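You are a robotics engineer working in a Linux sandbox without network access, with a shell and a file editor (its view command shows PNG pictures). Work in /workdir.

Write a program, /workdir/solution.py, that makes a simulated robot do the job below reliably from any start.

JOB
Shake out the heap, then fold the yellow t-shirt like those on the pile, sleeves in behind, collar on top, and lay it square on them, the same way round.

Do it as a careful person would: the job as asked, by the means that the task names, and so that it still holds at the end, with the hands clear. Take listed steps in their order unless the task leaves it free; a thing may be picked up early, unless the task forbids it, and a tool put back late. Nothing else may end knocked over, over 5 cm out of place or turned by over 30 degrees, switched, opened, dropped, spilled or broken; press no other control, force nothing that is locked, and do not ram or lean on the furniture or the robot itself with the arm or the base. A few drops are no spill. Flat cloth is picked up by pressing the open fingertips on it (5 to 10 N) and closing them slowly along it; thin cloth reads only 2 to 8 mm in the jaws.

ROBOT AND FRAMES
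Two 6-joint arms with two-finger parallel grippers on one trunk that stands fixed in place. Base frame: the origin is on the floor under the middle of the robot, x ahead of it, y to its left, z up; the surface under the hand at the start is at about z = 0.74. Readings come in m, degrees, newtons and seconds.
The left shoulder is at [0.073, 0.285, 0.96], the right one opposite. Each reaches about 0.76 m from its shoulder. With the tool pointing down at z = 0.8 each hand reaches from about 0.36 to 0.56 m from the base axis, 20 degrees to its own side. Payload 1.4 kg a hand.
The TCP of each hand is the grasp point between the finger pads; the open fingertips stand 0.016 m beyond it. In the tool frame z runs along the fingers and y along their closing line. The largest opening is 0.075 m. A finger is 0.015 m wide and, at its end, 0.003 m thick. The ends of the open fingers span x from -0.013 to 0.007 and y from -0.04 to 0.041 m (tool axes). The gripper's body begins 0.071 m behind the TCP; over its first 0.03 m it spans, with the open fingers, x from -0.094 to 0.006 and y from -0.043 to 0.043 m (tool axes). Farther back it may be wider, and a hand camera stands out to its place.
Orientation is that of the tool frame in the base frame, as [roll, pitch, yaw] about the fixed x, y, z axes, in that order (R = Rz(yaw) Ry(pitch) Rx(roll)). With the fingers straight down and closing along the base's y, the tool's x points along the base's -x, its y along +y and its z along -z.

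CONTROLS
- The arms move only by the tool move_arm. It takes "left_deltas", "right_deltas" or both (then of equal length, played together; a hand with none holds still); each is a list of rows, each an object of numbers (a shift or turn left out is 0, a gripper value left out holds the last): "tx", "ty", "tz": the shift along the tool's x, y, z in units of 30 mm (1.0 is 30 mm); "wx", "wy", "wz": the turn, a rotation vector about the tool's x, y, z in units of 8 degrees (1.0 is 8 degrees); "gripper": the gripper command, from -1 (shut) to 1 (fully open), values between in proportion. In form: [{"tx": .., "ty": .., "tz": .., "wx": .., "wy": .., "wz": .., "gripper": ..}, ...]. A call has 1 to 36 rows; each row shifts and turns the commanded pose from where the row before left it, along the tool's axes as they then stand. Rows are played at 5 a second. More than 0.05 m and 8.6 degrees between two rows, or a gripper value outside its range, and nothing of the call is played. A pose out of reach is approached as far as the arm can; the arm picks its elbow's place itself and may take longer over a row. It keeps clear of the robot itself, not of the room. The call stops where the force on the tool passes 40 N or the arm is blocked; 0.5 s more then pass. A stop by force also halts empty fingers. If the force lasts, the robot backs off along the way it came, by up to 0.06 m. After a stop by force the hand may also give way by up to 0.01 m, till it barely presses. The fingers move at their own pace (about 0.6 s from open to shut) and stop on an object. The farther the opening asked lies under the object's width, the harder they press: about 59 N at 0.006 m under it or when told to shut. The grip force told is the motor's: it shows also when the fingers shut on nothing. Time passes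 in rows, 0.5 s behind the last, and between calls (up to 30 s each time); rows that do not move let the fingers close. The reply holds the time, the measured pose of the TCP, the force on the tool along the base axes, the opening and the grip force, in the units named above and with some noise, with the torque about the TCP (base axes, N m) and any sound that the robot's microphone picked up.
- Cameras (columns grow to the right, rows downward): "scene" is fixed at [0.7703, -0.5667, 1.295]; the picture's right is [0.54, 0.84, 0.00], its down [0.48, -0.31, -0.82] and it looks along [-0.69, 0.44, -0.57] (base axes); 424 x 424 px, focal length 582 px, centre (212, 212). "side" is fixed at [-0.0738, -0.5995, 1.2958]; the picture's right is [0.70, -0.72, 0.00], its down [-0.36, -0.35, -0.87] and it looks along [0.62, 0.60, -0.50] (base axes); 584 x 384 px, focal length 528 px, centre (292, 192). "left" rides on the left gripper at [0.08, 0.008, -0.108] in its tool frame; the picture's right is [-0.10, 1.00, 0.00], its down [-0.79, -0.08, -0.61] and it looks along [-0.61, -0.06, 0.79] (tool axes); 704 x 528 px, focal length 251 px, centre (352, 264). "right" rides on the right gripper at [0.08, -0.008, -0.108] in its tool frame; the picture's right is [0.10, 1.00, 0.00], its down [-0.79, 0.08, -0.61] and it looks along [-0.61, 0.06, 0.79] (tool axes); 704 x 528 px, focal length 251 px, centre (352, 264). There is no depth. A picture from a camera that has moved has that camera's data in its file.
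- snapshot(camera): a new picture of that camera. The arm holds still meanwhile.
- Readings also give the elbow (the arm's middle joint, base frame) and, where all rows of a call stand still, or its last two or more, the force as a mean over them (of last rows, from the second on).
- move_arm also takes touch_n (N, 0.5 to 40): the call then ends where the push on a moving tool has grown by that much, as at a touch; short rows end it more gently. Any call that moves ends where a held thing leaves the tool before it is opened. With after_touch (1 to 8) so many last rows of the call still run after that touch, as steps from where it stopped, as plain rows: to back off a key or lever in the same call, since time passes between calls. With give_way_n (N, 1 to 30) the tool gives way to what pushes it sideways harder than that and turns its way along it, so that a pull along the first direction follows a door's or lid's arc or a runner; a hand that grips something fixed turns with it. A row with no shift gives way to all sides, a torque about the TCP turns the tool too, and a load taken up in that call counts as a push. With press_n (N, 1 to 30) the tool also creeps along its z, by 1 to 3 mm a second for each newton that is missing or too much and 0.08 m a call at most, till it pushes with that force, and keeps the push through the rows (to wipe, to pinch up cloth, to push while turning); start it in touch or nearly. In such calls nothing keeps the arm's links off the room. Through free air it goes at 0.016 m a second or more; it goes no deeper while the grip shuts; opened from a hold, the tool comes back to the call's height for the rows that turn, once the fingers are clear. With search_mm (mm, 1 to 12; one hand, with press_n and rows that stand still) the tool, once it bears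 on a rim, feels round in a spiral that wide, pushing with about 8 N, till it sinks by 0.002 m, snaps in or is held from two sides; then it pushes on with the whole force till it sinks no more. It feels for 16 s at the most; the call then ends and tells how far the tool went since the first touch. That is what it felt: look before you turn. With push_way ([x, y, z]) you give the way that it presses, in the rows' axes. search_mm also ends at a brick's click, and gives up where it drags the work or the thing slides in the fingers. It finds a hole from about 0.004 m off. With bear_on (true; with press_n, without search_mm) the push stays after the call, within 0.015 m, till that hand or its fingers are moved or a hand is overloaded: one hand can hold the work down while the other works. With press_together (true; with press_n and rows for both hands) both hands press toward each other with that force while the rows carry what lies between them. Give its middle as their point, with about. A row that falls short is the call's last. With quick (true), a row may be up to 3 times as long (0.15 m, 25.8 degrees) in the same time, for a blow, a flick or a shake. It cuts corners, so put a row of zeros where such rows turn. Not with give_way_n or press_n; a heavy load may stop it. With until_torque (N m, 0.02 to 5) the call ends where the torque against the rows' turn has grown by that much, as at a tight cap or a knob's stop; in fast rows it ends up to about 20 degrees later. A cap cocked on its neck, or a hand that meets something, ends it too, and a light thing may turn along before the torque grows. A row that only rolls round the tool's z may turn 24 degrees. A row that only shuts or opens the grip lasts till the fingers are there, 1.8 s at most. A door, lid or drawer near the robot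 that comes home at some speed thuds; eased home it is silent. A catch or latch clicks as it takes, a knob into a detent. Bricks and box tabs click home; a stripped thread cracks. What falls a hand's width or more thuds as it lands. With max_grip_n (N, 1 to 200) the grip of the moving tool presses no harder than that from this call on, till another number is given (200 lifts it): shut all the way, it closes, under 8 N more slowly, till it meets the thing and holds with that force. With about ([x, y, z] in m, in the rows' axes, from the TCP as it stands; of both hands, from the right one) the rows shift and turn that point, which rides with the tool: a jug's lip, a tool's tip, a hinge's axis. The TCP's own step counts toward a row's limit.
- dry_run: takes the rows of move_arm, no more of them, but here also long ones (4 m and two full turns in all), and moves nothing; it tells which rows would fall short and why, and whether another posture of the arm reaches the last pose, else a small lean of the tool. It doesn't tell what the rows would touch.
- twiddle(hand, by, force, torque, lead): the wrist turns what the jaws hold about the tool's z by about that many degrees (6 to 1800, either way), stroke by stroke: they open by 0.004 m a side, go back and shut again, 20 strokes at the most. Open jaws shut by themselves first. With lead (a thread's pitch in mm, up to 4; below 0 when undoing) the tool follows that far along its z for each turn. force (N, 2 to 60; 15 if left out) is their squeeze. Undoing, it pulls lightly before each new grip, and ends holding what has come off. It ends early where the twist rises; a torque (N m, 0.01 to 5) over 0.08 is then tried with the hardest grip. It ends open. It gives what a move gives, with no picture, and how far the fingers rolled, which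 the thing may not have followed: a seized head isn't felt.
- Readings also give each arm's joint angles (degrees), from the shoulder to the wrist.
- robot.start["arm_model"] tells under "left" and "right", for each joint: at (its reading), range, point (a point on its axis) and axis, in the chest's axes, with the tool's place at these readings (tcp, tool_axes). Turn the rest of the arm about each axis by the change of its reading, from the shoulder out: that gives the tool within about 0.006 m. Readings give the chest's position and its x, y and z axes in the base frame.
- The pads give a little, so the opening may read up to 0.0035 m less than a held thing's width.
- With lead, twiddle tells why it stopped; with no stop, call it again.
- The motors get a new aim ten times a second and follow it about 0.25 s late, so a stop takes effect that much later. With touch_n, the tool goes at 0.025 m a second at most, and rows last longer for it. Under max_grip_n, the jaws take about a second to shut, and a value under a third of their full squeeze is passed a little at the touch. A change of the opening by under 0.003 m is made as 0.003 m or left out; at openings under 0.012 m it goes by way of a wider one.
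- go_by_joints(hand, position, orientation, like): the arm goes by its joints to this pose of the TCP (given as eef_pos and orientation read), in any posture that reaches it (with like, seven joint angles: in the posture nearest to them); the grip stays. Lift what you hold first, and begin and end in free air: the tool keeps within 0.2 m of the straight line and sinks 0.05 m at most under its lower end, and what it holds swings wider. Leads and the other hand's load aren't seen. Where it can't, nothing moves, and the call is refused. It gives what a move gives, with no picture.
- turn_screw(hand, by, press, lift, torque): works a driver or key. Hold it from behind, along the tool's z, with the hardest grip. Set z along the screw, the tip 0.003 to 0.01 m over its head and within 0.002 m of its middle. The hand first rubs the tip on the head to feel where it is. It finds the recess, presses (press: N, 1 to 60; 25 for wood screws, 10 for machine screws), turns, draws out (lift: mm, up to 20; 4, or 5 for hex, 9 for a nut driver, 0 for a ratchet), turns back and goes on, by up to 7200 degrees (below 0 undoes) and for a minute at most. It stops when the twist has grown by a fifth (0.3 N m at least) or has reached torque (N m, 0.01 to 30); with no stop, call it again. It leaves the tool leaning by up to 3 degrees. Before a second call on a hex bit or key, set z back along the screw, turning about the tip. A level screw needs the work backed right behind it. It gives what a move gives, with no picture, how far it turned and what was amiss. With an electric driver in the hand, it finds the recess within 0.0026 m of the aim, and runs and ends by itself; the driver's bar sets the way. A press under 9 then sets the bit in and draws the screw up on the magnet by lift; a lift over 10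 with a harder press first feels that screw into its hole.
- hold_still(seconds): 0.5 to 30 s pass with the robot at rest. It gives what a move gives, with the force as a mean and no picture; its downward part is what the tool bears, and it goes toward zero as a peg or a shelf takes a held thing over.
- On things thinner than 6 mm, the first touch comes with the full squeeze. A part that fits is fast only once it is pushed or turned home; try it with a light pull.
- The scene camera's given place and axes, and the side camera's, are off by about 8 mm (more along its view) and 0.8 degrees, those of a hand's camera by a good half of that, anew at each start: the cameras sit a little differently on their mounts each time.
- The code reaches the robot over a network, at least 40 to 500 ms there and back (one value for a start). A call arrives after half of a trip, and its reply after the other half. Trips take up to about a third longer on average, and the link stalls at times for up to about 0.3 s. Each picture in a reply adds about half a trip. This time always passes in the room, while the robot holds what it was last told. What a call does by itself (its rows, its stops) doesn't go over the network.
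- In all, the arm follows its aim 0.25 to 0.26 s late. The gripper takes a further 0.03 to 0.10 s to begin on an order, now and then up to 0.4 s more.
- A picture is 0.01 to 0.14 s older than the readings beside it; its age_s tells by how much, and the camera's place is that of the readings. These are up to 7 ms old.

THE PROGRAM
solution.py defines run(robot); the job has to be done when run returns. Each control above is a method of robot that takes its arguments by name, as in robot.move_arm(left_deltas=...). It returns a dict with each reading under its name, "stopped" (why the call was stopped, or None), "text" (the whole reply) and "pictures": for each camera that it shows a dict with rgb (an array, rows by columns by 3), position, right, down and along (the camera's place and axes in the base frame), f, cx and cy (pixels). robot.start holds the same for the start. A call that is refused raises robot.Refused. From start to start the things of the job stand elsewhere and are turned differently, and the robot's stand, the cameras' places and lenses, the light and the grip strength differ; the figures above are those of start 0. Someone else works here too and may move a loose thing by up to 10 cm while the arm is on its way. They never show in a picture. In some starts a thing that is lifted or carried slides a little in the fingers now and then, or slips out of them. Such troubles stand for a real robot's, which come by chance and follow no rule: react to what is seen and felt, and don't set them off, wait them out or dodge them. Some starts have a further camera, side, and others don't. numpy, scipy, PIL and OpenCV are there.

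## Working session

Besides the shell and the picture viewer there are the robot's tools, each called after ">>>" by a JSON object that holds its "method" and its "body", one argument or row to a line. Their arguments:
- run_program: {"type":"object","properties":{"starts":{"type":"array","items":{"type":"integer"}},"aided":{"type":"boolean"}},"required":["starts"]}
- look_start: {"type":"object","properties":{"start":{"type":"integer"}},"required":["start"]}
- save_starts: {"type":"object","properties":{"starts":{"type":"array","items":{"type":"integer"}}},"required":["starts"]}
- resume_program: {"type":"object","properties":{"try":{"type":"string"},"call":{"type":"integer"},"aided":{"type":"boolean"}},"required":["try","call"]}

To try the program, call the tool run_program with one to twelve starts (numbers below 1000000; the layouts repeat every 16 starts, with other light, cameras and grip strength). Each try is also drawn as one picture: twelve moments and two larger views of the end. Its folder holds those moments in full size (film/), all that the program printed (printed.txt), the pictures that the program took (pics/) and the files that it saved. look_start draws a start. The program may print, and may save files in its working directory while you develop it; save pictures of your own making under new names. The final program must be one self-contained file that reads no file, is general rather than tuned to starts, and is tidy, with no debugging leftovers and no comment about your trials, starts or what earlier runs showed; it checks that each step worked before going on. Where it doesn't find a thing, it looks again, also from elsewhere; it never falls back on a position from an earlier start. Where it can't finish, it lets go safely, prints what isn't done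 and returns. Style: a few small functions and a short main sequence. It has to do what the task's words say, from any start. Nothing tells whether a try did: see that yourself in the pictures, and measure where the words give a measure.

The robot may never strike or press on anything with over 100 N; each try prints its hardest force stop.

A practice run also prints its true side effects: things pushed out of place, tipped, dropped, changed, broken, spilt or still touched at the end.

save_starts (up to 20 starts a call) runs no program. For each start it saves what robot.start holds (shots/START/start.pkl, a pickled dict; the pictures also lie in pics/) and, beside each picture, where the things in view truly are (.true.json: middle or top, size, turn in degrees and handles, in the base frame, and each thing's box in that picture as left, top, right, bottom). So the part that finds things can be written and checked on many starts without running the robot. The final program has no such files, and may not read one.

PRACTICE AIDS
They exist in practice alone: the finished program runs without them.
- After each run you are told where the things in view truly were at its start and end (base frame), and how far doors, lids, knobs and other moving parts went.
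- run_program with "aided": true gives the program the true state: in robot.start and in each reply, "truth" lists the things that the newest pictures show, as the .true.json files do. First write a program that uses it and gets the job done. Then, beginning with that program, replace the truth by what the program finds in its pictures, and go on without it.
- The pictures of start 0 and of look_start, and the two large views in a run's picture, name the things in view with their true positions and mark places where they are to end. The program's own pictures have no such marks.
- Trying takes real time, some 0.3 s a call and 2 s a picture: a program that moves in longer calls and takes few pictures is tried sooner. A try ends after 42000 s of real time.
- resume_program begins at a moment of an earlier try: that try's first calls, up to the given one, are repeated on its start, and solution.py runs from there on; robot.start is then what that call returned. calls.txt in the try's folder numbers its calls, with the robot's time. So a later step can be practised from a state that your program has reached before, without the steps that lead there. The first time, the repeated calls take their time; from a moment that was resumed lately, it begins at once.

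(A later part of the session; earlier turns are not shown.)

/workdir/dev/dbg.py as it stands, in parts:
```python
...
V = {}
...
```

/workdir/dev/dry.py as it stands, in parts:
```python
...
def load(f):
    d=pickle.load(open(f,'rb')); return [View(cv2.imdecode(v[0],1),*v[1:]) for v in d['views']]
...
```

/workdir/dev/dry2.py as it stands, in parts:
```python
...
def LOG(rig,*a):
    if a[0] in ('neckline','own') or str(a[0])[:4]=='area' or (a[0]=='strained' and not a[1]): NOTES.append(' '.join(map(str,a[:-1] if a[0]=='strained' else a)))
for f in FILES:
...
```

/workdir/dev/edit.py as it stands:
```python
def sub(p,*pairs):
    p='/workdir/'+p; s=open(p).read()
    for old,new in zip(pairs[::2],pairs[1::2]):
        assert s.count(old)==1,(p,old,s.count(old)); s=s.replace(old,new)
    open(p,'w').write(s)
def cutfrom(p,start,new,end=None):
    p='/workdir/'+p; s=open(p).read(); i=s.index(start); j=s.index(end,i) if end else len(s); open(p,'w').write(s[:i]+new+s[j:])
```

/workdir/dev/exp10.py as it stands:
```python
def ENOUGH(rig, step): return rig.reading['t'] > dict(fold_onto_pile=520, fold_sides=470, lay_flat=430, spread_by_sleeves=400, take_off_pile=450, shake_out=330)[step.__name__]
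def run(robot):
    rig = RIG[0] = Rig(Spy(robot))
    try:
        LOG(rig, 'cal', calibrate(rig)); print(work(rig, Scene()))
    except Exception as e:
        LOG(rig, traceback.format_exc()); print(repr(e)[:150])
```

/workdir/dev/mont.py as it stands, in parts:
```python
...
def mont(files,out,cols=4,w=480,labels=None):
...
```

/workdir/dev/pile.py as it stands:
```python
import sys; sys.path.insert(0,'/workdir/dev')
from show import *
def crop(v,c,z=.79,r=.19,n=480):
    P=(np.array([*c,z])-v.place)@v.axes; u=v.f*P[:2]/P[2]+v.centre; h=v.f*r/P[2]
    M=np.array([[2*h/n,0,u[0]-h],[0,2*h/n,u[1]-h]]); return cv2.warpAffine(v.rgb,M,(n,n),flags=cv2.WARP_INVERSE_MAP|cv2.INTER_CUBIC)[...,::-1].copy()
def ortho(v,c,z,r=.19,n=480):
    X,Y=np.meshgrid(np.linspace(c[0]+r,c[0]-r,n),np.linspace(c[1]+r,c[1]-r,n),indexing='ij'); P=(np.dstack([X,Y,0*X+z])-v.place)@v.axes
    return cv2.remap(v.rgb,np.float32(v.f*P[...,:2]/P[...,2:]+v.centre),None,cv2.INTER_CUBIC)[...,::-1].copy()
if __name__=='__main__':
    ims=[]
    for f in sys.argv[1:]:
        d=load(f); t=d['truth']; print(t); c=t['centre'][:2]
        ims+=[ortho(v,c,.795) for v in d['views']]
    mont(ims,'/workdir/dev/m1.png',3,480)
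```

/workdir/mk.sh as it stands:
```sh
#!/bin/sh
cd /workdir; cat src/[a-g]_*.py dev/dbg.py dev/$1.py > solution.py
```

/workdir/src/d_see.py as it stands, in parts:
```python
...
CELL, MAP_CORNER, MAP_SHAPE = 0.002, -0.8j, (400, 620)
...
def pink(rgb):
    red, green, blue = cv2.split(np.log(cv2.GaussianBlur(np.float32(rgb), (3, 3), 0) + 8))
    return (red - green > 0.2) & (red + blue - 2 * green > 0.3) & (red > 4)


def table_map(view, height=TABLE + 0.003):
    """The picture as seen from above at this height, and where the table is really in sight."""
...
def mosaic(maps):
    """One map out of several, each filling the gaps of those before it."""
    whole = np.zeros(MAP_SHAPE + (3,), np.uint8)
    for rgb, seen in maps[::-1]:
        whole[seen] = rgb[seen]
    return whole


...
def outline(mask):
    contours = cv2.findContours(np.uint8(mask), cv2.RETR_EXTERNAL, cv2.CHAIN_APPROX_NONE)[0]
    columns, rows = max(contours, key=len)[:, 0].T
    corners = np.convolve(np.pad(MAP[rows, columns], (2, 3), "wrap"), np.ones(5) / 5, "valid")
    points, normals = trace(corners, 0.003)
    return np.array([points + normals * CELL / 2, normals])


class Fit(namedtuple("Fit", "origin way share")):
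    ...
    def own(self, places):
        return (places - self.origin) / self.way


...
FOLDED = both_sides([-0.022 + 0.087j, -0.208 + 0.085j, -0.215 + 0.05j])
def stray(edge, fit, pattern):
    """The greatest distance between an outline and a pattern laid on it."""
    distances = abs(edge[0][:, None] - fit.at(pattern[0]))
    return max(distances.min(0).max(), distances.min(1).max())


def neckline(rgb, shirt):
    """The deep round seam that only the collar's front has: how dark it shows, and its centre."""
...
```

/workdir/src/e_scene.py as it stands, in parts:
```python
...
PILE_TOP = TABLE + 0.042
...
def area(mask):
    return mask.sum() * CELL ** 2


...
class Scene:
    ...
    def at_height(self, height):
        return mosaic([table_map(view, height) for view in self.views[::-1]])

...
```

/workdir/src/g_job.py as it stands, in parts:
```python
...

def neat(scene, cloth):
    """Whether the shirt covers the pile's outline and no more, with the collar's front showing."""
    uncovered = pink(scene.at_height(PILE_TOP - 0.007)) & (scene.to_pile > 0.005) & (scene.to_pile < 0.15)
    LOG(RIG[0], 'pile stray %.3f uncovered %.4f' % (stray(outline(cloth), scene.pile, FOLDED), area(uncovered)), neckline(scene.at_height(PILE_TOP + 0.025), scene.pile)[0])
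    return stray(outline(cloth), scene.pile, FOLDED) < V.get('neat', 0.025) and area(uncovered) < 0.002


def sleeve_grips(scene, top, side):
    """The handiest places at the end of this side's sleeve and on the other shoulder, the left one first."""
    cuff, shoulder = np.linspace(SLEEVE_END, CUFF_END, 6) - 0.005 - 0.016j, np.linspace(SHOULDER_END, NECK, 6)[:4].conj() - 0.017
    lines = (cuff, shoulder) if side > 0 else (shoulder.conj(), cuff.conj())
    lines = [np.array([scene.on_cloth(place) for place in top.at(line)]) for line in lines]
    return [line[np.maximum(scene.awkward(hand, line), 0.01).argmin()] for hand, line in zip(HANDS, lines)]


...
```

```bash
cd /workdir && ./mk.sh exp10 && python3 - <<'E'
exec(open('dev/edit.py').read())
sub('dev/dry2.py',"or str(a[0])[:4]=='area'","or str(a[0])[:4] in ('area','pile')")
E
python3 dev/dry2.py -n runs/025*/d*after_pile.pkl runs/03*/d*after_pile.pkl 2>&1 | cut -c1-200
```

```text
025 16/d11 off pile stray 0.040 uncovered 0.0000 0.08434701   
025 18/d11 off pile stray 0.046 uncovered 0.0000 0.08511686   
025 20/d14 None pile stray 0.023 uncovered 0.0000 0.067114055   
025 21/d14 off pile stray 0.027 uncovered 0.0000 0.07439184   
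025 22/d10 off pile stray 0.036 uncovered 0.0000 0.07687175   
025 25/d19 off pile stray 0.036 uncovered 0.0000 0.108053446   
025 26/d11 off pile stray 0.027 uncovered 0.0000 0.07061696   
025 27/d11 off pile stray 0.036 uncovered 0.0000 0.07592517   
037 26/d09 None pile stray 0.018 uncovered 0.0000 0.08311677   
038 26/d02 None pile stray 0.012 uncovered 0.0000 0.09646517   
039 26/d02 None pile stray 0.023 uncovered 0.0000 0.0821442   
```

```bash
cd /workdir && python3 - <<'E'
exec(open('dev/edit.py').read())
cutfrom('src/g_job.py','def neat(scene, cloth):','''def neat(scene, cloth):
    """Whether the shirt covers the pile's outline and no more, with the collar's front showing in the middle."""
    uncovered = pink(scene.at_height(PILE_TOP - 0.007)) & (scene.to_pile > 0.005) & (scene.to_pile < 0.15)
    darkness, centre = neckline(scene.at_height(PILE_TOP + 0.025), scene.pile)
    LOG(RIG[0], 'pile stray %.3f uncovered %.4f neck %.3f' % (stray(outline(cloth), scene.pile, FOLDED), area(uncovered), darkness), np.round(scene.pile.own(centre), 3))
    return (stray(outline(cloth), scene.pile, FOLDED) < V.get('neat', 0.02) and area(uncovered) < 0.002
            and darkness > 0.037 and abs(scene.pile.own(centre).imag) < 0.025)


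''','def sleeve_grips')
sub('dev/exp10.py','fold_onto_pile=520, fold_sides=470, lay_flat=430, spread_by_sleeves=400, take_off_pile=450, shake_out=330','fold_onto_pile=600, fold_sides=560, lay_flat=510, spread_by_sleeves=470, take_off_pile=330, shake_out=390')
E
./mk.sh exp10; python3 dev/dry2.py -n runs/03*/d*after_pile.pkl runs/025_start2[25]/d*after_shake.pkl 2>&1 | cut -c1-200; cp -r src dev/src_ctx8
```

```text
037 26/d09 None pile stray 0.018 uncovered 0.0000 neck 0.083 (-0.004-0.016j)   
038 26/d02 None pile stray 0.012 uncovered 0.0000 neck 0.096 (-0.024-0.01j)   
039 26/d02 off pile stray 0.023 uncovered 0.0000 neck 0.082 (-0.018+0j)   
025 22/d04 flat area 0.080 whole 0.40 16 near 0.81 13 far 0.88 -163 top 0.69 41 stray 0.240 neckline [0.014 0.012 0.013]   
025 22/d14 sleeves -1 area 0.068 whole 0.40 41 near 0.64 16 far 0.62 -149 top 0.94 59 stray 0.114 neckline [0.059 0.049 0.039]   
025 25/d04 shake -1 area 0.054 whole 0.31 54 near 0.67 4 far 0.60 151 top 0.54 -56 stray 0.175 neckline [0.036 0.043 0.033]   
025 25/d07 shake 1 area 0.050 whole 0.38 -49 near 0.69 0 far 0.64 -132 top 0.62 75 stray 0.180 neckline [0.004 0.007 0.008]   
025 25/d10 shake 1 area 0.092 whole 0.73 51 near 0.67 0 far 0.61 -160 top 0.94 49 stray 0.187 neckline [0.024 0.02  0.028]   
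025 25/d13 shake 1 area 0.058 whole 0.45 -48 near 0.64 2 far 0.72 -130 top 0.67 -63 stray 0.199 neckline [0.017 0.015 0.018]   
```

>>> {"method": "run_program", "body": {
  "starts": [28,29,30,31,32,33,34,35,36,37,38,39],
  "aided": true
}}

```text
start 28: the program ran to its end; ended at 420 s after 164 calls; force stops 0; side effects: none; picture: runs/040_start28/film.png
truly, at the start (base frame, m): yellow t-shirt middle [0.334, -0.311, 0.772], its own corners (two of the hem, then the upper outer ends) [[0.33, -0.232, 0.741], [0.338, -0.304, 0.741], [0.236, -0.36, 0.741], [0.411, -0.256, 0.741]], the middle of its top edge [0.312, -0.395, 0.745], 20% lying open; folded pink t-shirt middle [0.32, 0.077, 0.771], turned -108.0 degrees; folded blue t-shirt middle [0.329, 0.079, 0.75], turned -111.0 degrees; mini blender base middle [0.539, -0.553, 0.782], turned -90.0 degrees
truly, at the end (base frame, m): yellow t-shirt middle [0.421, -0.263, 0.745], its own corners (two of the hem, then the upper outer ends) [[0.192, -0.384, 0.741], [0.215, -0.109, 0.743], [0.516, -0.081, 0.748], [0.519, -0.408, 0.741]], the middle of its top edge [0.614, -0.282, 0.742], 89% lying open; folded pink t-shirt middle [0.326, 0.088, 0.771], turned -113.0 degrees; folded blue t-shirt middle [0.33, 0.082, 0.75], turned -112.0 degrees; leaflet middle [0.724, -0.038, 0.873], turned -90.0 degrees
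False

start 29: the program ran to its end; ended at 514 s after 209 calls; force stops 0; side effects: none; picture: runs/040_start29/film.png
truly, at the start (base frame, m): yellow t-shirt middle [0.312, -0.208, 0.774], its own corners (two of the hem, then the upper outer ends) [[0.268, -0.201, 0.741], [0.318, -0.181, 0.742], [0.428, -0.198, 0.741], [0.272, -0.266, 0.741]], the middle of its top edge [0.342, -0.208, 0.796], 18% lying open; folded pink t-shirt middle [0.361, 0.183, 0.771], turned -85.0 degrees; folded blue t-shirt middle [0.373, 0.191, 0.75], turned -88.0 degrees; mini blender base middle [0.539, -0.453, 0.782], turned -90.0 degrees
truly, at the end (base frame, m): yellow t-shirt middle [0.378, -0.109, 0.747], its own corners (two of the hem, then the upper outer ends) [[0.502, -0.343, 0.742], [0.207, -0.282, 0.742], [0.262, 0.035, 0.768], [0.58, -0.024, 0.741]], the middle of its top edge [0.376, 0.068, 0.745], 82% lying open; folded pink t-shirt middle [0.361, 0.183, 0.771], turned -85.0 degrees; folded blue t-shirt middle [0.373, 0.191, 0.75], turned -88.0 degrees; mini blender base middle [0.539, -0.453, 0.782], turned -90.0 degrees
False

start 30: the program ran to its end; ended at 400 s after 153 calls; force stops 0; side effects: none; picture: runs/040_start30/film.png
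truly, at the start (base frame, m): yellow t-shirt middle [0.366, -0.355, 0.772], its own corners (two of the hem, then the upper outer ends) [[0.37, -0.434, 0.741], [0.362, -0.362, 0.741], [0.464, -0.305, 0.741], [0.289, -0.41, 0.741]], the middle of its top edge [0.388, -0.271, 0.745], 21% lying open; folded pink t-shirt middle [0.361, 0.026, 0.771], turned -105.0 degrees; folded blue t-shirt middle [0.371, 0.026, 0.75], turned -107.0 degrees
truly, at the end (base frame, m): yellow t-shirt middle [0.322, -0.233, 0.77], its own corners (two of the hem, then the upper outer ends) [[0.241, -0.205, 0.742], [0.248, -0.268, 0.742], [0.34, -0.255, 0.741], [0.328, -0.193, 0.745]], the middle of its top edge [0.398, -0.279, 0.756], 19% lying open; folded pink t-shirt middle [0.361, 0.026, 0.771], turned -105.0 degrees; folded blue t-shirt middle [0.371, 0.026, 0.75], turned -107.0 degrees
False

start 31: the program ran to its end; ended at 442 s after 176 calls; force stops 0; side effects: none; picture: runs/040_start31/film.png
truly, at the start (base frame, m): yellow t-shirt middle [0.312, -0.308, 0.774], its own corners (two of the hem, then the upper outer ends) [[0.268, -0.301, 0.741], [0.318, -0.281, 0.742], [0.428, -0.298, 0.741], [0.272, -0.366, 0.741]], the middle of its top edge [0.342, -0.308, 0.796], 18% lying open; folded pink t-shirt middle [0.328, 0.091, 0.771], turned -103.0 degrees; folded blue t-shirt middle [0.338, 0.09, 0.75], turned -106.0 degrees; mini blender base middle [0.539, -0.553, 0.782], turned -90.0 degrees
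truly, at the end (base frame, m): yellow t-shirt middle [0.364, -0.266, 0.751], its own corners (two of the hem, then the upper outer ends) [[0.333, -0.178, 0.742], [0.288, -0.039, 0.742], [0.497, -0.163, 0.741], [0.313, -0.498, 0.743]], the middle of its top edge [0.475, -0.387, 0.743], 58% lying open; folded pink t-shirt middle [0.328, 0.092, 0.771], turned -104.0 degrees; folded blue t-shirt middle [0.338, 0.091, 0.75], turned -106.0 degrees; leaflet middle [0.724, -0.038, 0.873], turned -90.0 degrees
False

start 32: the program ran to its end; ended at 336 s after 130 calls; force stops 0; side effects: none; picture: runs/040_start32/film.png
truly, at the start (base frame, m): yellow t-shirt middle [0.434, -0.311, 0.772], its own corners (two of the hem, then the upper outer ends) [[0.43, -0.232, 0.741], [0.438, -0.304, 0.741], [0.336, -0.36, 0.741], [0.511, -0.256, 0.741]], the middle of its top edge [0.412, -0.395, 0.745], 20% lying open; folded pink t-shirt middle [0.438, 0.077, 0.771], turned -69.0 degrees; folded blue t-shirt middle [0.446, 0.086, 0.75], turned -72.0 degrees; mini blender base middle [0.639, -0.553, 0.782], turned -90.0 degrees
truly, at the end (base frame, m): yellow t-shirt middle [0.428, 0.069, 0.796], its own corners (two of the hem, then the upper outer ends) [[0.489, 0.164, 0.786], [0.503, 0.044, 0.794], [0.464, 0.081, 0.788], [0.505, 0.11, 0.782]], the middle of its top edge [0.547, 0.077, 0.783], 32% lying open; folded pink t-shirt middle [0.438, 0.077, 0.771], turned -69.0 degrees; folded blue t-shirt middle [0.446, 0.086, 0.75], turned -72.0 degrees
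False

start 33: the program ran to its end; ended at 489 s after 213 calls; force stops 0; side effects: none; picture: runs/040_start33/film.png
truly, at the start (base frame, m): yellow t-shirt middle [0.334, -0.211, 0.772], its own corners (two of the hem, then the upper outer ends) [[0.33, -0.132, 0.741], [0.338, -0.204, 0.741], [0.236, -0.26, 0.741], [0.411, -0.156, 0.741]], the middle of its top edge [0.312, -0.295, 0.745], 20% lying open; folded pink t-shirt middle [0.327, 0.176, 0.771], turned -118.0 degrees; folded blue t-shirt middle [0.336, 0.18, 0.75], turned -121.0 degrees; mini blender base middle [0.539, -0.453, 0.782], turned -90.0 degrees
truly, at the end (base frame, m): yellow t-shirt middle [0.419, -0.163, 0.747], its own corners (two of the hem, then the upper outer ends) [[0.217, -0.012, 0.742], [0.215, -0.296, 0.741], [0.516, -0.305, 0.741], [0.501, 0.024, 0.741]], the middle of its top edge [0.609, -0.172, 0.742], 84% lying open; folded pink t-shirt middle [0.327, 0.176, 0.771], turned -118.0 degrees; folded blue t-shirt middle [0.336, 0.18, 0.75], turned -121.0 degrees; mini blender base middle [0.539, -0.453, 0.782], turned -90.0 degrees
False

start 34: the program ran to its end; ended at 435 s after 184 calls; force stops 0; side effects: none; picture: runs/040_start34/film.png
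truly, at the start (base frame, m): yellow t-shirt middle [0.362, -0.358, 0.774], its own corners (two of the hem, then the upper outer ends) [[0.318, -0.351, 0.741], [0.368, -0.331, 0.742], [0.478, -0.348, 0.741], [0.322, -0.416, 0.741]], the middle of its top edge [0.392, -0.358, 0.796], 18% lying open; folded pink t-shirt middle [0.338, 0.029, 0.771], turned -109.0 degrees; folded blue t-shirt middle [0.347, 0.031, 0.75], turned -112.0 degrees
truly, at the end (base frame, m): yellow t-shirt middle [0.518, -0.216, 0.755], its own corners (two of the hem, then the upper outer ends) [[0.315, -0.066, 0.769], [0.544, -0.086, 0.746], [0.551, -0.436, 0.741], [0.518, -0.084, 0.741]], the middle of its top edge [0.528, -0.332, 0.742], 41% lying open; folded pink t-shirt middle [0.338, 0.029, 0.771], turned -109.0 degrees; folded blue t-shirt middle [0.347, 0.031, 0.75], turned -112.0 degrees
False

start 35: the program ran to its end; ended at 500 s after 181 calls; force stops 0; side effects: none; picture: runs/040_start35/film.png
truly, at the start (base frame, m): yellow t-shirt middle [0.384, -0.311, 0.772], its own corners (two of the hem, then the upper outer ends) [[0.38, -0.232, 0.741], [0.388, -0.304, 0.741], [0.286, -0.36, 0.741], [0.461, -0.256, 0.741]], the middle of its top edge [0.362, -0.395, 0.745], 20% lying open; folded pink t-shirt middle [0.329, 0.084, 0.771], turned -102.0 degrees; folded blue t-shirt middle [0.339, 0.083, 0.75], turned -104.0 degrees; mini blender base middle [0.589, -0.553, 0.782], turned -90.0 degrees
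truly, at the end (base frame, m): yellow t-shirt middle [0.493, -0.24, 0.752], its own corners (two of the hem, then the upper outer ends) [[0.311, -0.435, 0.745], [0.603, -0.373, 0.754], [0.538, -0.047, 0.741], [0.608, -0.352, 0.741]], the middle of its top edge [0.541, -0.111, 0.742], 44% lying open; folded pink t-shirt middle [0.329, 0.084, 0.771], turned -102.0 degrees; folded blue t-shirt middle [0.339, 0.083, 0.75], turned -104.0 degrees
False

start 36: the program ran to its end; ended at 400 s after 159 calls; force stops 0; side effects: none; picture: runs/040_start36/film.png
truly, at the start (base frame, m): yellow t-shirt middle [0.362, -0.358, 0.774], its own corners (two of the hem, then the upper outer ends) [[0.318, -0.351, 0.741], [0.368, -0.331, 0.742], [0.478, -0.349, 0.741], [0.322, -0.416, 0.741]], the middle of its top edge [0.392, -0.359, 0.796], 18% lying open; folded pink t-shirt middle [0.341, 0.036, 0.771], turned -106.0 degrees; folded blue t-shirt middle [0.351, 0.037, 0.75], turned -109.0 degrees
truly, at the end (base frame, m): yellow t-shirt middle [0.33, 0.046, 0.796], its own corners (two of the hem, then the upper outer ends) [[0.442, 0.094, 0.793], [0.406, -0.012, 0.791], [0.371, 0.057, 0.786], [0.395, 0.008, 0.797]], the middle of its top edge [0.433, 0.012, 0.785], 28% lying open; folded pink t-shirt middle [0.341, 0.036, 0.771], turned -106.0 degrees; folded blue t-shirt middle [0.351, 0.037, 0.75], turned -109.0 degrees
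False

start 37: the program ran to its end; ended at 420 s after 168 calls; force stops 0; side effects: none; picture: runs/040_start37/film.png
truly, at the start (base frame, m): yellow t-shirt middle [0.312, -0.308, 0.774], its own corners (two of the hem, then the upper outer ends) [[0.268, -0.301, 0.741], [0.318, -0.281, 0.742], [0.428, -0.299, 0.741], [0.272, -0.366, 0.741]], the middle of its top edge [0.342, -0.309, 0.796], 18% lying open; folded pink t-shirt middle [0.381, 0.074, 0.771], turned -94.0 degrees; folded blue t-shirt middle [0.391, 0.073, 0.75], turned -96.0 degrees; mini blender base middle [0.539, -0.553, 0.782], turned -90.0 degrees
truly, at the end (base frame, m): yellow t-shirt middle [0.338, -0.307, 0.752], its own corners (two of the hem, then the upper outer ends) [[0.43, -0.174, 0.752], [0.258, -0.07, 0.748], [0.436, -0.228, 0.741], [0.433, -0.471, 0.746]], the middle of its top edge [0.36, -0.454, 0.742], 41% lying open; folded pink t-shirt middle [0.382, 0.076, 0.771], turned -96.0 degrees; folded blue t-shirt middle [0.391, 0.073, 0.75], turned -97.0 degrees
False

start 38: the program ran to its end; ended at 603 s after 237 calls; force stops 0; side effects: none; picture: runs/040_start38/film.png
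truly, at the start (base frame, m): yellow t-shirt middle [0.366, -0.305, 0.772], its own corners (two of the hem, then the upper outer ends) [[0.37, -0.384, 0.741], [0.362, -0.312, 0.741], [0.464, -0.255, 0.741], [0.289, -0.36, 0.741]], the middle of its top edge [0.388, -0.221, 0.745], 21% lying open; folded pink t-shirt middle [0.34, 0.098, 0.771], turned -97.0 degrees; folded blue t-shirt middle [0.35, 0.094, 0.75], turned -100.0 degrees
truly, at the end (base frame, m): yellow t-shirt middle [0.331, 0.096, 0.794], its own corners (two of the hem, then the upper outer ends) [[0.438, 0.151, 0.789], [0.409, 0.033, 0.792], [0.368, 0.094, 0.794], [0.424, 0.137, 0.79]], the middle of its top edge [0.436, 0.053, 0.783], 32% lying open; folded pink t-shirt middle [0.34, 0.098, 0.771], turned -97.0 degrees; folded blue t-shirt middle [0.35, 0.094, 0.75], turned -100.0 degrees
False

start 39: the program ran to its end; ended at 399 s after 160 calls; force stops 0; side effects: none; picture: runs/040_start39/film.png
truly, at the start (base frame, m): yellow t-shirt middle [0.334, -0.311, 0.772], its own corners (two of the hem, then the upper outer ends) [[0.33, -0.232, 0.741], [0.338, -0.304, 0.741], [0.236, -0.36, 0.741], [0.411, -0.256, 0.741]], the middle of its top edge [0.312, -0.395, 0.745], 20% lying open; folded pink t-shirt middle [0.296, 0.096, 0.771], turned -79.0 degrees; folded blue t-shirt middle [0.306, 0.108, 0.75], turned -81.0 degrees
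truly, at the end (base frame, m): yellow t-shirt middle [0.345, -0.292, 0.75], its own corners (two of the hem, then the upper outer ends) [[0.371, -0.131, 0.742], [0.282, -0.083, 0.742], [0.496, -0.231, 0.744], [0.355, -0.451, 0.741]], the middle of its top edge [0.384, -0.455, 0.748], 53% lying open; folded pink t-shirt middle [0.296, 0.104, 0.771], turned -82.0 degrees; folded blue t-shirt middle [0.306, 0.108, 0.75], turned -81.0 degrees
False
```

```bash
cd /workdir; cat dev/brief.sh; for d in runs/040_*; do echo -n "${d:14} "; grep -E "_after_|INTERR|again|pile stray|Error" $d/log.txt | sed -E 's/.*d([0-9]+)_after_(\S+) .*/\1\2/; s/.*INTERRUPTED (.{0,50}).*/[\1]/; s/.*pile stray (\S+).*/(\1)/; s/.*again/+/' | tr '\n' ' '; tail -1 $d/log.txt | cut -c1-13; done
```

```text
#!/bin/sh
for d in /workdir/runs/$1_start*; do echo "== ${d##*start}"; grep -E "INTERR|Error|shut|refused|stray|after_" $d/log.txt | sed -E 's/^ *([0-9]+)\.[0-9] +[0-9]+ /\1 /; s/ call .*//; s/the commanded pose is now the measured one//; s/the cloth is not in the fingers/EMPTY/; s/INTERRUPTED/!!/; s/out of reach, approached as far as the arm can: //; s/d[0-9]+_after_/>/; s/\(.left., /L/; s/\(.right., /R/; s/shut \[//; s/\)\]//; s/\), / /; s/0\.00([0-9])/\1./g' | cut -c1-130 | tr -s ' ' | awk '{printf "%s | ", $0} END {print ""}'; done
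28 01None 04shake 07shake 10shake 11sleeves 12flat  419.6  3595 
29 01None 04shake 05sleeves 08shake 11shake 14shake 15sleeves 16flat  513.2  4103 
30 01None 04shake 05sleeves 06flat 07sides 08pile (0.026) 09off [Interrupted('out of reach')] 11shake!  399.6  3483 
31 01None [Empty()] 02shake! 05shake 06sleeves 07flat 08sides 09pile (0.028) 10off 13shake  441.8  3414 
32 01None 04shake 05sleeves 06flat 07sides 08pile (0.030)  335.9  3031 
33 01None 04shake 07shake 10shake 11sleeves 12flat 13sleeves [Interrupted('stopped in row 5 (left hand): the arm] 14flat! 15flat  488.4  3658 
34 01None 04shake 05sleeves 06flat 09shake 12shake 13sleeves  434.9  3724 
35 01None 04shake 05sleeves 06flat 07sides 08pile (0.020) 09off 12shake 13sleeves  499.5  4040 
36 01None 04shake 05sleeves 08shake 09flat 10sides 11pile (0.021)  399.7  3312 
37 01None 04shake 05sleeves 06flat 07sides 08pile (0.025) 09off 12shake  420.2  3656 
38 01None 04shake 05sleeves 06flat 07sides 08pile (0.025) 09off 12shake 13sleeves 14flat 15sides 16pile (0.037)  602.4  4527 
39 01None 04shake 07shake 10shake 13shake  398.6  3475 
```

```bash
cd /workdir && python3 dev/tri.py 040_start30 040_start31 040_start32 040_start35 040_start36 040_start37 040_start38 -c=6 -w=320 -q=1
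```

```text
040 30 d06 flat 3.0/3.0 len 426 way2 (652,-279)
040 30 d07 sides 4.0/2.6 len 428 way-11 (628,-257) [(87,-85),(89,-87),(87,-85)]
040 30 d08 pile 4.0/6.6 [(112,-103),(101,-100),(90,-99)] ends -221 3 W214 fill0.86 hemz [0.787,0.796] top 0.823
040 31 d07 flat 3.9/3.9 len 418 way-1 (612,-265)
040 31 d08 sides 1.8/3.9 len 432 way-1 (625,-220) [(70,-102),(66,-103),(72,-80)]
040 31 d09 pile 5.1/4.2 [(80,-112),(88,-107),(91,-93)] ends -218 -4 W203 fill0.84 hemz [0.794,0.789] top 0.835
040 32 d06 flat 3.7/4.0 len 414 way3 (643,-226)
040 32 d07 sides 4.0/3.2 len 418 way-10 (636,-251) [(86,-86),(90,-92),(89,-89)]
040 32 d08 pile 5.7/8.0 [(99,-117),(99,-105),(94,-97)] ends -224 9 W216 fill0.84 hemz [0.786,0.794] top 0.821
040 35 d06 flat 3.6/3.9 len 426 way1 (654,-204)
040 35 d07 sides 3.6/3.9 len 429 way-10 (634,-261) [(82,-74),(79,-85),(82,-78)]
040 35 d08 pile 6.3/7.5 [(103,-104),(100,-93),(91,-88)] ends -217 9 W209 fill0.84 hemz [0.784,0.793] top 0.83
040 36 d09 flat 2.4/2.8 len 423 way12 None
040 36 d10 sides 3.6/4.0 len 428 way-9 (620,-246) [(78,-95),(77,-94),(86,-93)]
040 36 d11 pile 6.0/6.8 [(106,-102),(96,-93),(89,-84)] ends -219 -2 W209 fill0.83 hemz [0.793,0.791] top 0.818
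040 37 d06 flat 3.6/3.9 len 424 way-3 (618,-298)
040 37 d07 sides 3.1/4.2 len 432 way2 (618,-258) [(87,-76),(90,-83),(88,-78)]
040 37 d08 pile 4.9/7.0 [(105,-111),(101,-103),(95,-81)] ends -222 7 W215 fill0.82 hemz [0.789,0.792] top 0.824
040 38 d06 flat 4.8/3.8 len 422 way5 (649,-175)
040 38 d07 sides 3.8/4.5 len 429 way-11 (633,-254) [(76,-94),(78,-101),(78,-93)]
040 38 d08 pile 5.1/6.4 [(101,-108),(95,-102),(93,-92)] ends -218 14 W211 fill0.85 hemz [0.794,0.798] top 0.823
040 38 d14 flat 3.2/3.2 len 418 way3 (646,-204)
040 38 d15 sides 3.8/4.2 len 422 way-8 (630,-262) [(99,-85),(106,-80),(108,-73)]
040 38 d16 pile 5.4/6.7 [(116,-123),(105,-112),(97,-105)] ends -222 6 W239 fill0.83 hemz [0.789,0.792] top 0.816
```

View /workdir/dev/m1.png

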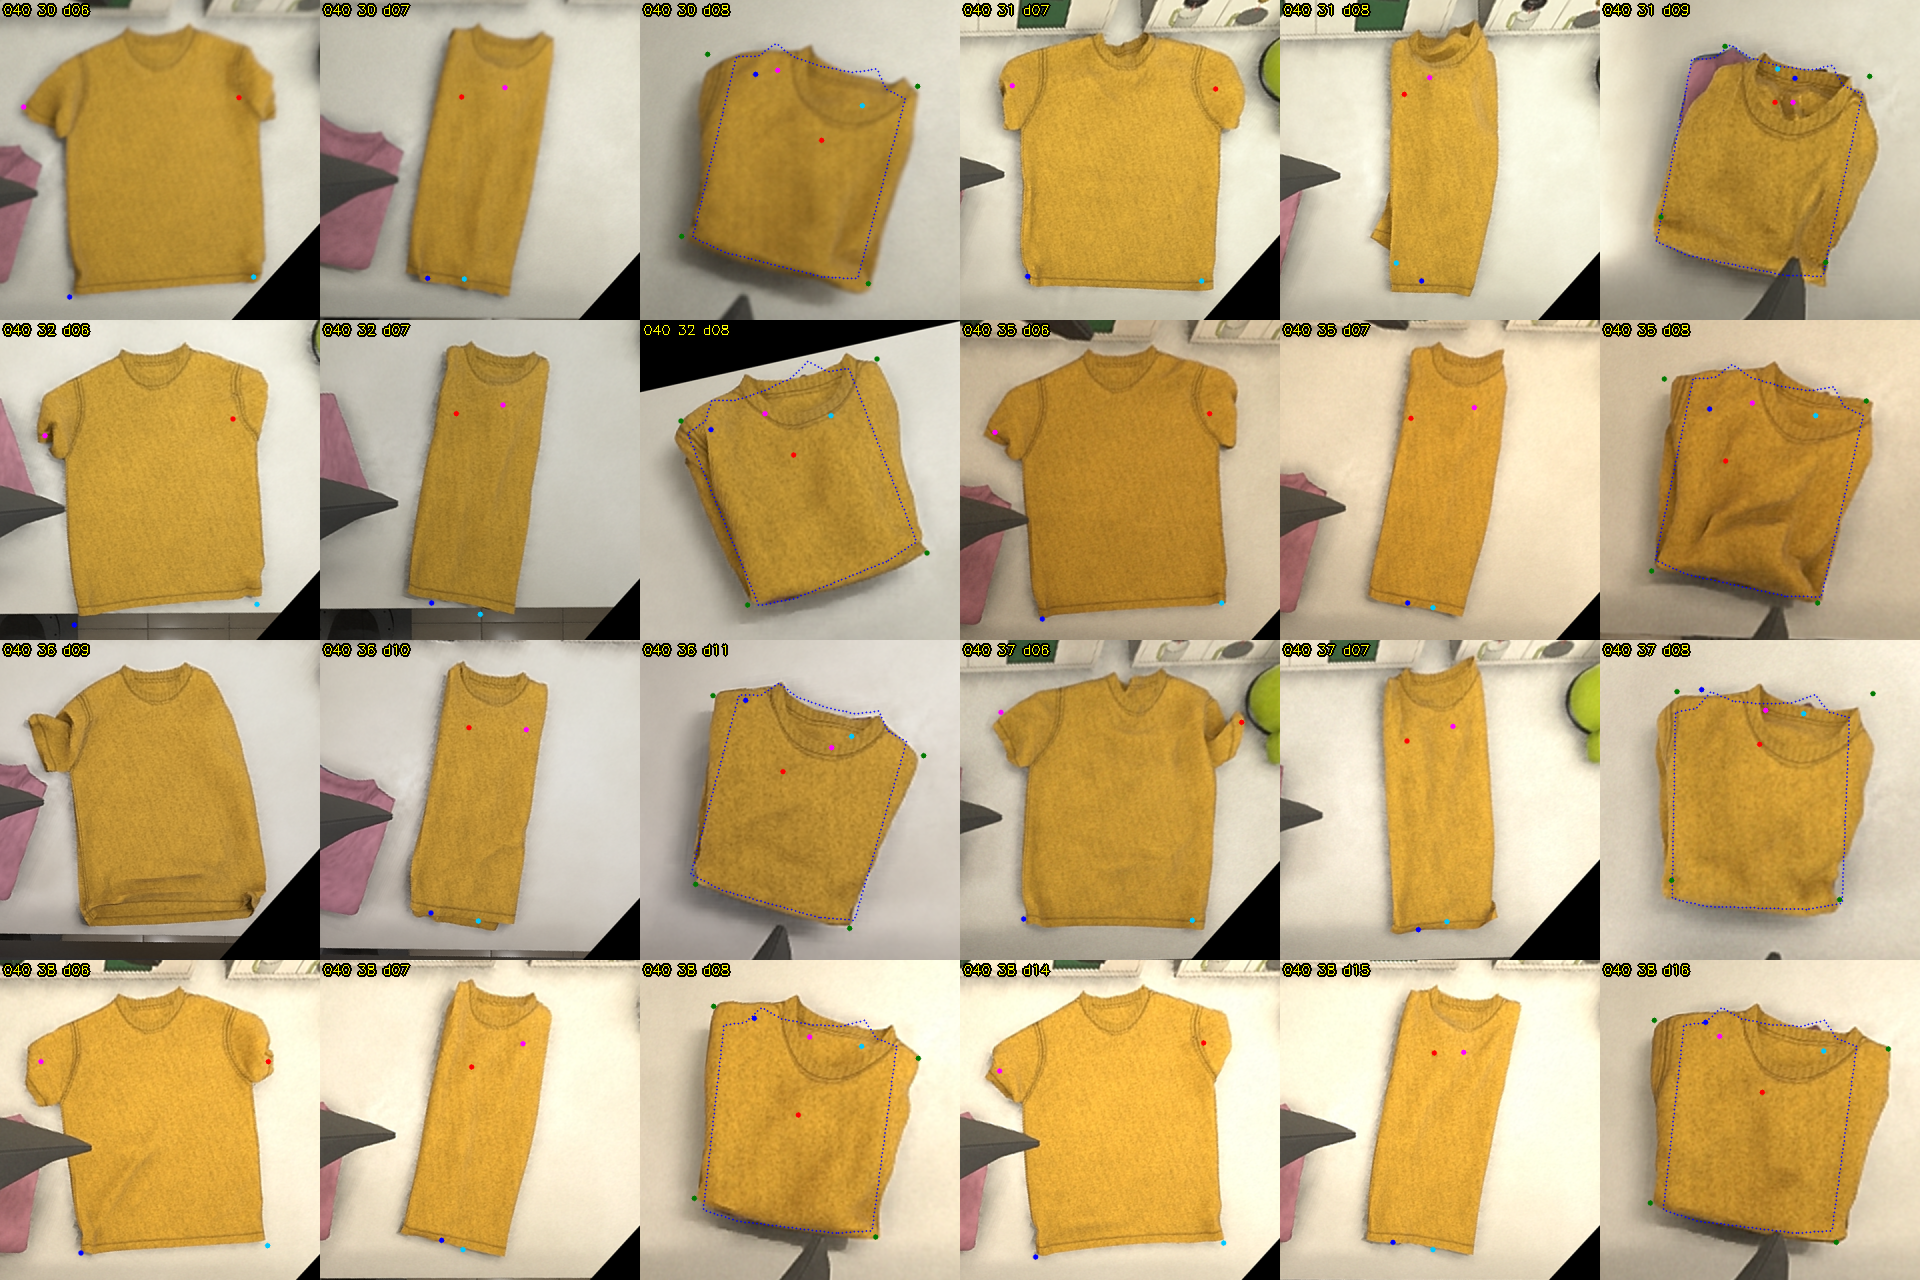

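```bash
cd /workdir && cat > dev/seq.py <<'E'
"""seq.py RUN [-k=kinds] : all states after steps -> dev/m1.png"""
import sys; sys.path.insert(0,'/workdir/dev')
from pile import *
import re,os
ims=[];labs=[]; COL=[(255,0,0),(255,200,0),(0,0,255),(255,0,255)]
opt=dict(a[1:].split('=') for a in sys.argv[1:] if a[0]=='-'); kinds=opt.get('k','shake|sleeves')
for d in sum((sorted(glob.glob('/workdir/runs/%s*'%d)) for d in sys.argv[1:] if d[0]!='-'),[]):
    k=re.search(r'start(\d+)',d).group(1); txt=open(d+'/log.txt').read(); ms=list(re.finditer(r'(d\d+_after_(\S+)) ',txt))
    for m,n in zip(ms,ms[1:]+[None]):
        if not re.fullmatch(kinds,m.group(2)): continue
        D=load(d+'/'+m.group(1)+'.pkl'); t=D['truth']; im=mosaic([table_map(v) for v in D['views']])[...,::-1].copy(); seg=txt[m.end():n and n.start()]
        if t:
            for p,c in zip(t['own_corners'],COL): q=(complex(*p[:2])-MAP_CORNER)/CELL; cv2.circle(im,(int(q.imag),int(q.real)),3,c,-1)
        nk=re.search(r'neckline \[(.*?)\]',seg); sh=re.search(r'near (\S+) \S+ far (\S+) \S+ top (\S+)',seg)
        ims.append(im[60:370,80:500][::-1,::-1].copy()); labs.append('%s %s%s>%s'%(k,m.group(1)[1:3],m.group(2)[:2],n and n.group(2)[:2])+(' n%d'%(1e3*np.mean(list(map(float,nk.group(1).split())))) if nk else '')+(' '+'/'.join(x[2:] for x in sh.groups()) if sh else ''))
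mont(ims,'/workdir/dev/m1.png',min(len(ims),int(opt.get('c',7))),int(opt.get('w',275)),labs)
E
python3 dev/seq.py 040 '-k=shake'; cp dev/m1.png dev/m2.png; python3 dev/seq.py 040 '-k=sleeves|off|.*!'
```

```text
(no output)
```

View /workdir/dev/m2.png

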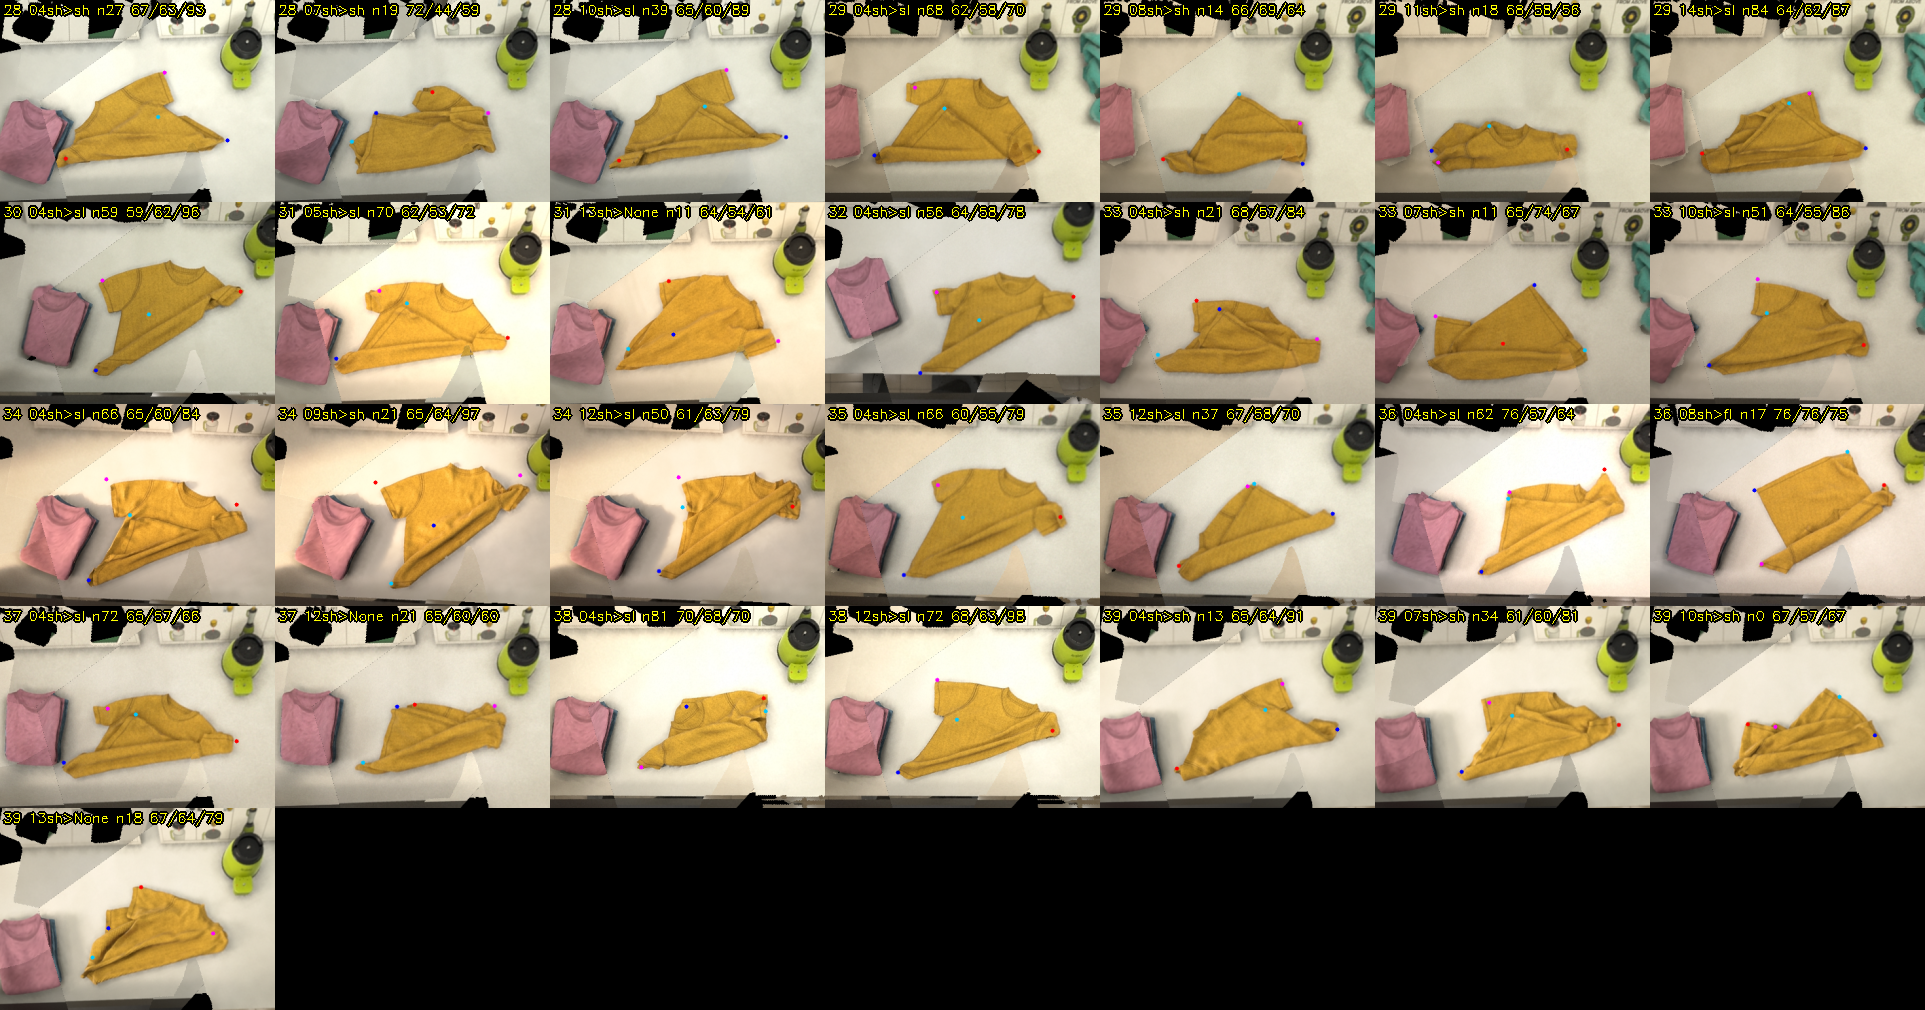

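View /workdir/dev/m1.png

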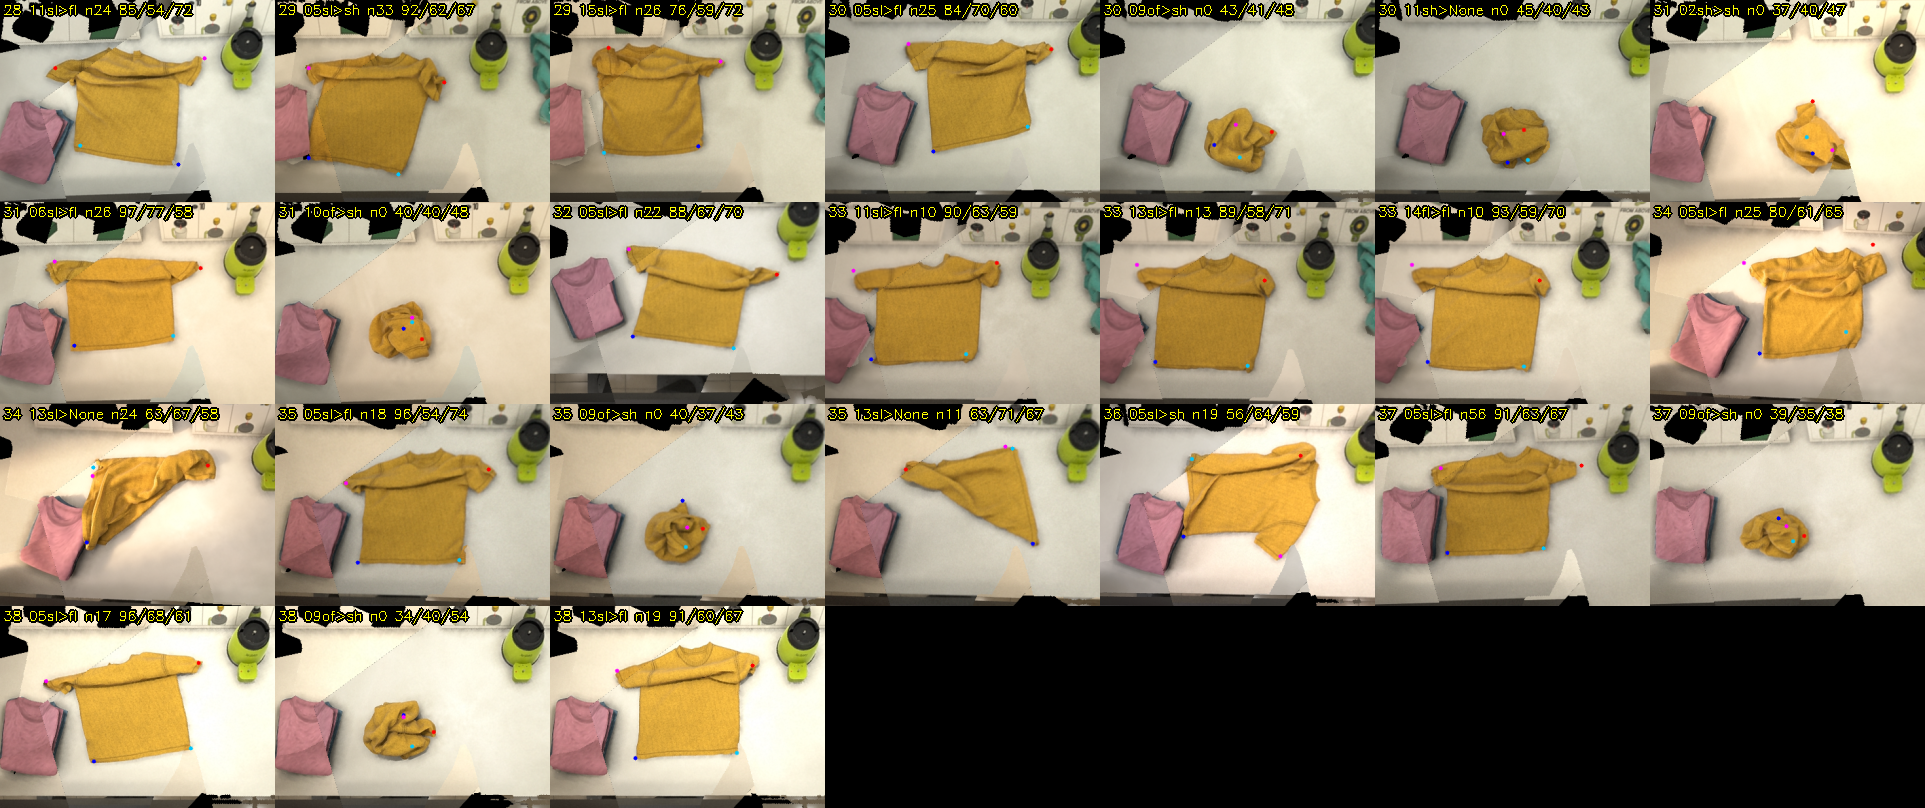

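```bash
cd /workdir && f(){ grep -A$3 "$2" runs/040_start$1/log.txt | cut -c1-230 | sed 's/ own \[\[.*//'; echo; }; f 34 d06_after 4; f 33 d12_after 4; f 33 d13_after 6;  f 33 d15_after 4; f 30 d09_after 12; f 31 d01_after 4; f 29 d15_after 9; python3 dev/seq.py 040_start28 040_start29 040_start33 040_start34 -k=flat -w=380 -c=5
```

```text
 216.3  1632 d06_after_flat call 99 open 0.84
 216.3  1632 area 0.121 whole 0.78 1 near 0.74 4 far 0.53 -154 top 0.81 22 stray 0.184
 216.3  1632 neckline [0.012 0.011 0.008]
 227.1  1649 pressed {'right': ((8.5), 1.0, [0.523, -0.096, 0.74, 4.908, -0.0, -0.0])}
 230.3  1696 shut [('right', 0.0051)]

 367.6  2927 d12_after_flat call 166 open 0.85
 367.6  2927 area 0.121 whole 0.79 -6 near 0.89 0 far 0.50 -160 top 0.79 -6 stray 0.170
 367.6  2927 neckline [0.056 0.055 0.054]
 367.6  2927 own (-0.023-0.036j)
 374.5  2945 pressed {'left': ((7.2), 1.4, [0.508, 0.078, 0.74, 3.475, 0.0, 0.0]), 'right': ((4.0), 0.8, [0.524, -0.26, 0.74, -0.0, 0.0, 0.0])}

 410.3  3260 d13_after_sleeves call 184 open 0.76
 410.3  3260 area 0.106 whole 0.60 0 near 0.89 -1 far 0.58 -172 top 0.71 -17 stray 0.228
 410.3  3260 neckline [0.016 0.011 0.013]
 420.4  3281 pressed {'left': ((10.9), 8.8, [0.238, 0.008, 0.74, -8.289, -0.582, 3.338]), 'right': ((7.0), 11.5, [0.229, -0.25, 0.74, 2.738, 3.539, 49.709])}
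 423.0  3354 INTERRUPTED Interrupted('stopped in row 5 (left hand): the arm was blocked (arm near the other arm); the commanded pose is now the measured one')
 442.3  3397 d14_after_flat! call 197 open 0.77
 442.3  3397 area 0.107 whole 0.66 -1 near 0.93 0 far 0.59 -172 top 0.70 -16 stray 0.179

 488.4  3657 d15_after_flat call 213 open 0.84
 488.4  3657 area 0.121 whole 0.83 -1 near 0.75 -4 far 0.56 -167 top 0.83 -1 stray 0.201
 488.4  3658 neckline [0.07  0.057 0.061]
 488.4  3658 own (-0.02+0.007j)

 347.6  3027 d09_after_off call 136 open 0.17
 347.6  3027 area 0.020 whole 0.27 37 near 0.43 62 far 0.41 -133 top 0.48 14 stray 0.270
 347.6  3028 neckline [0. 0. 0.]
 357.9  3058 pressed {'right': ((20.6), 17.1, [0.298, -0.162, 0.74, -0.036, 0.014, 2.273])}
 365.5  3229 shut [('right', 0.0036)]
 374.6  3327 d10_tip call 143 open 0.17
 374.6  3327 strained False [0.286-0.372j] 0.728 277 9.7 [53.171  0.032 -0.046]
 374.6  3327 INTERRUPTED Interrupted('out of reach')
 399.6  3483 d11_after_shake! call 153 open 0.19
 399.6  3483 area 0.024 whole 0.25 18 near 0.45 -64 far 0.40 -170 top 0.43 37 stray 0.260
 399.6  3483 neckline [0. 0. 0.]

  35.6    44 d01_after_None call 28 open 0.18
  45.0    61 pressed {'right': ((11.4), 7.7, [0.231, -0.396, 0.74, -20.407, 0.734, -2.073])}
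  47.5    94 shut [('right', 0.0)]
  47.5    94 INTERRUPTED Empty()
  63.8   143 d02_after_shake! call 38 open 0.18

 455.1  3811 d15_after_sleeves call 188 open 0.7
 455.1  3811 area 0.100 whole 0.58 3 near 0.76 -85 far 0.59 170 top 0.72 -22 stray 0.215
 455.1  3811 neckline [0.033 0.017 0.029]
 465.7  3825 pressed {'left': ((8.1), 0.8, [0.556, 0.06, 0.74, 10.937, -15.462, -54.345]), 'right': ((10.2), 5.2, [0.287, 0.026, 0.74, 4.037, 3.297, 38.215])}
 468.2  3854 shut [('left', 0.0041), ('right', 0.0038)]
 474.8  3919 stretch 0.256 0.247 -0.5
 475.8  3927 stretch 0.271 0.262 0.9
 476.7  3938 stretch 0.286 0.274 1.0
 477.8  3951 stretch 0.301 0.284 1.2
 478.8  3960 stretch 0.316 0.29 2.2
```

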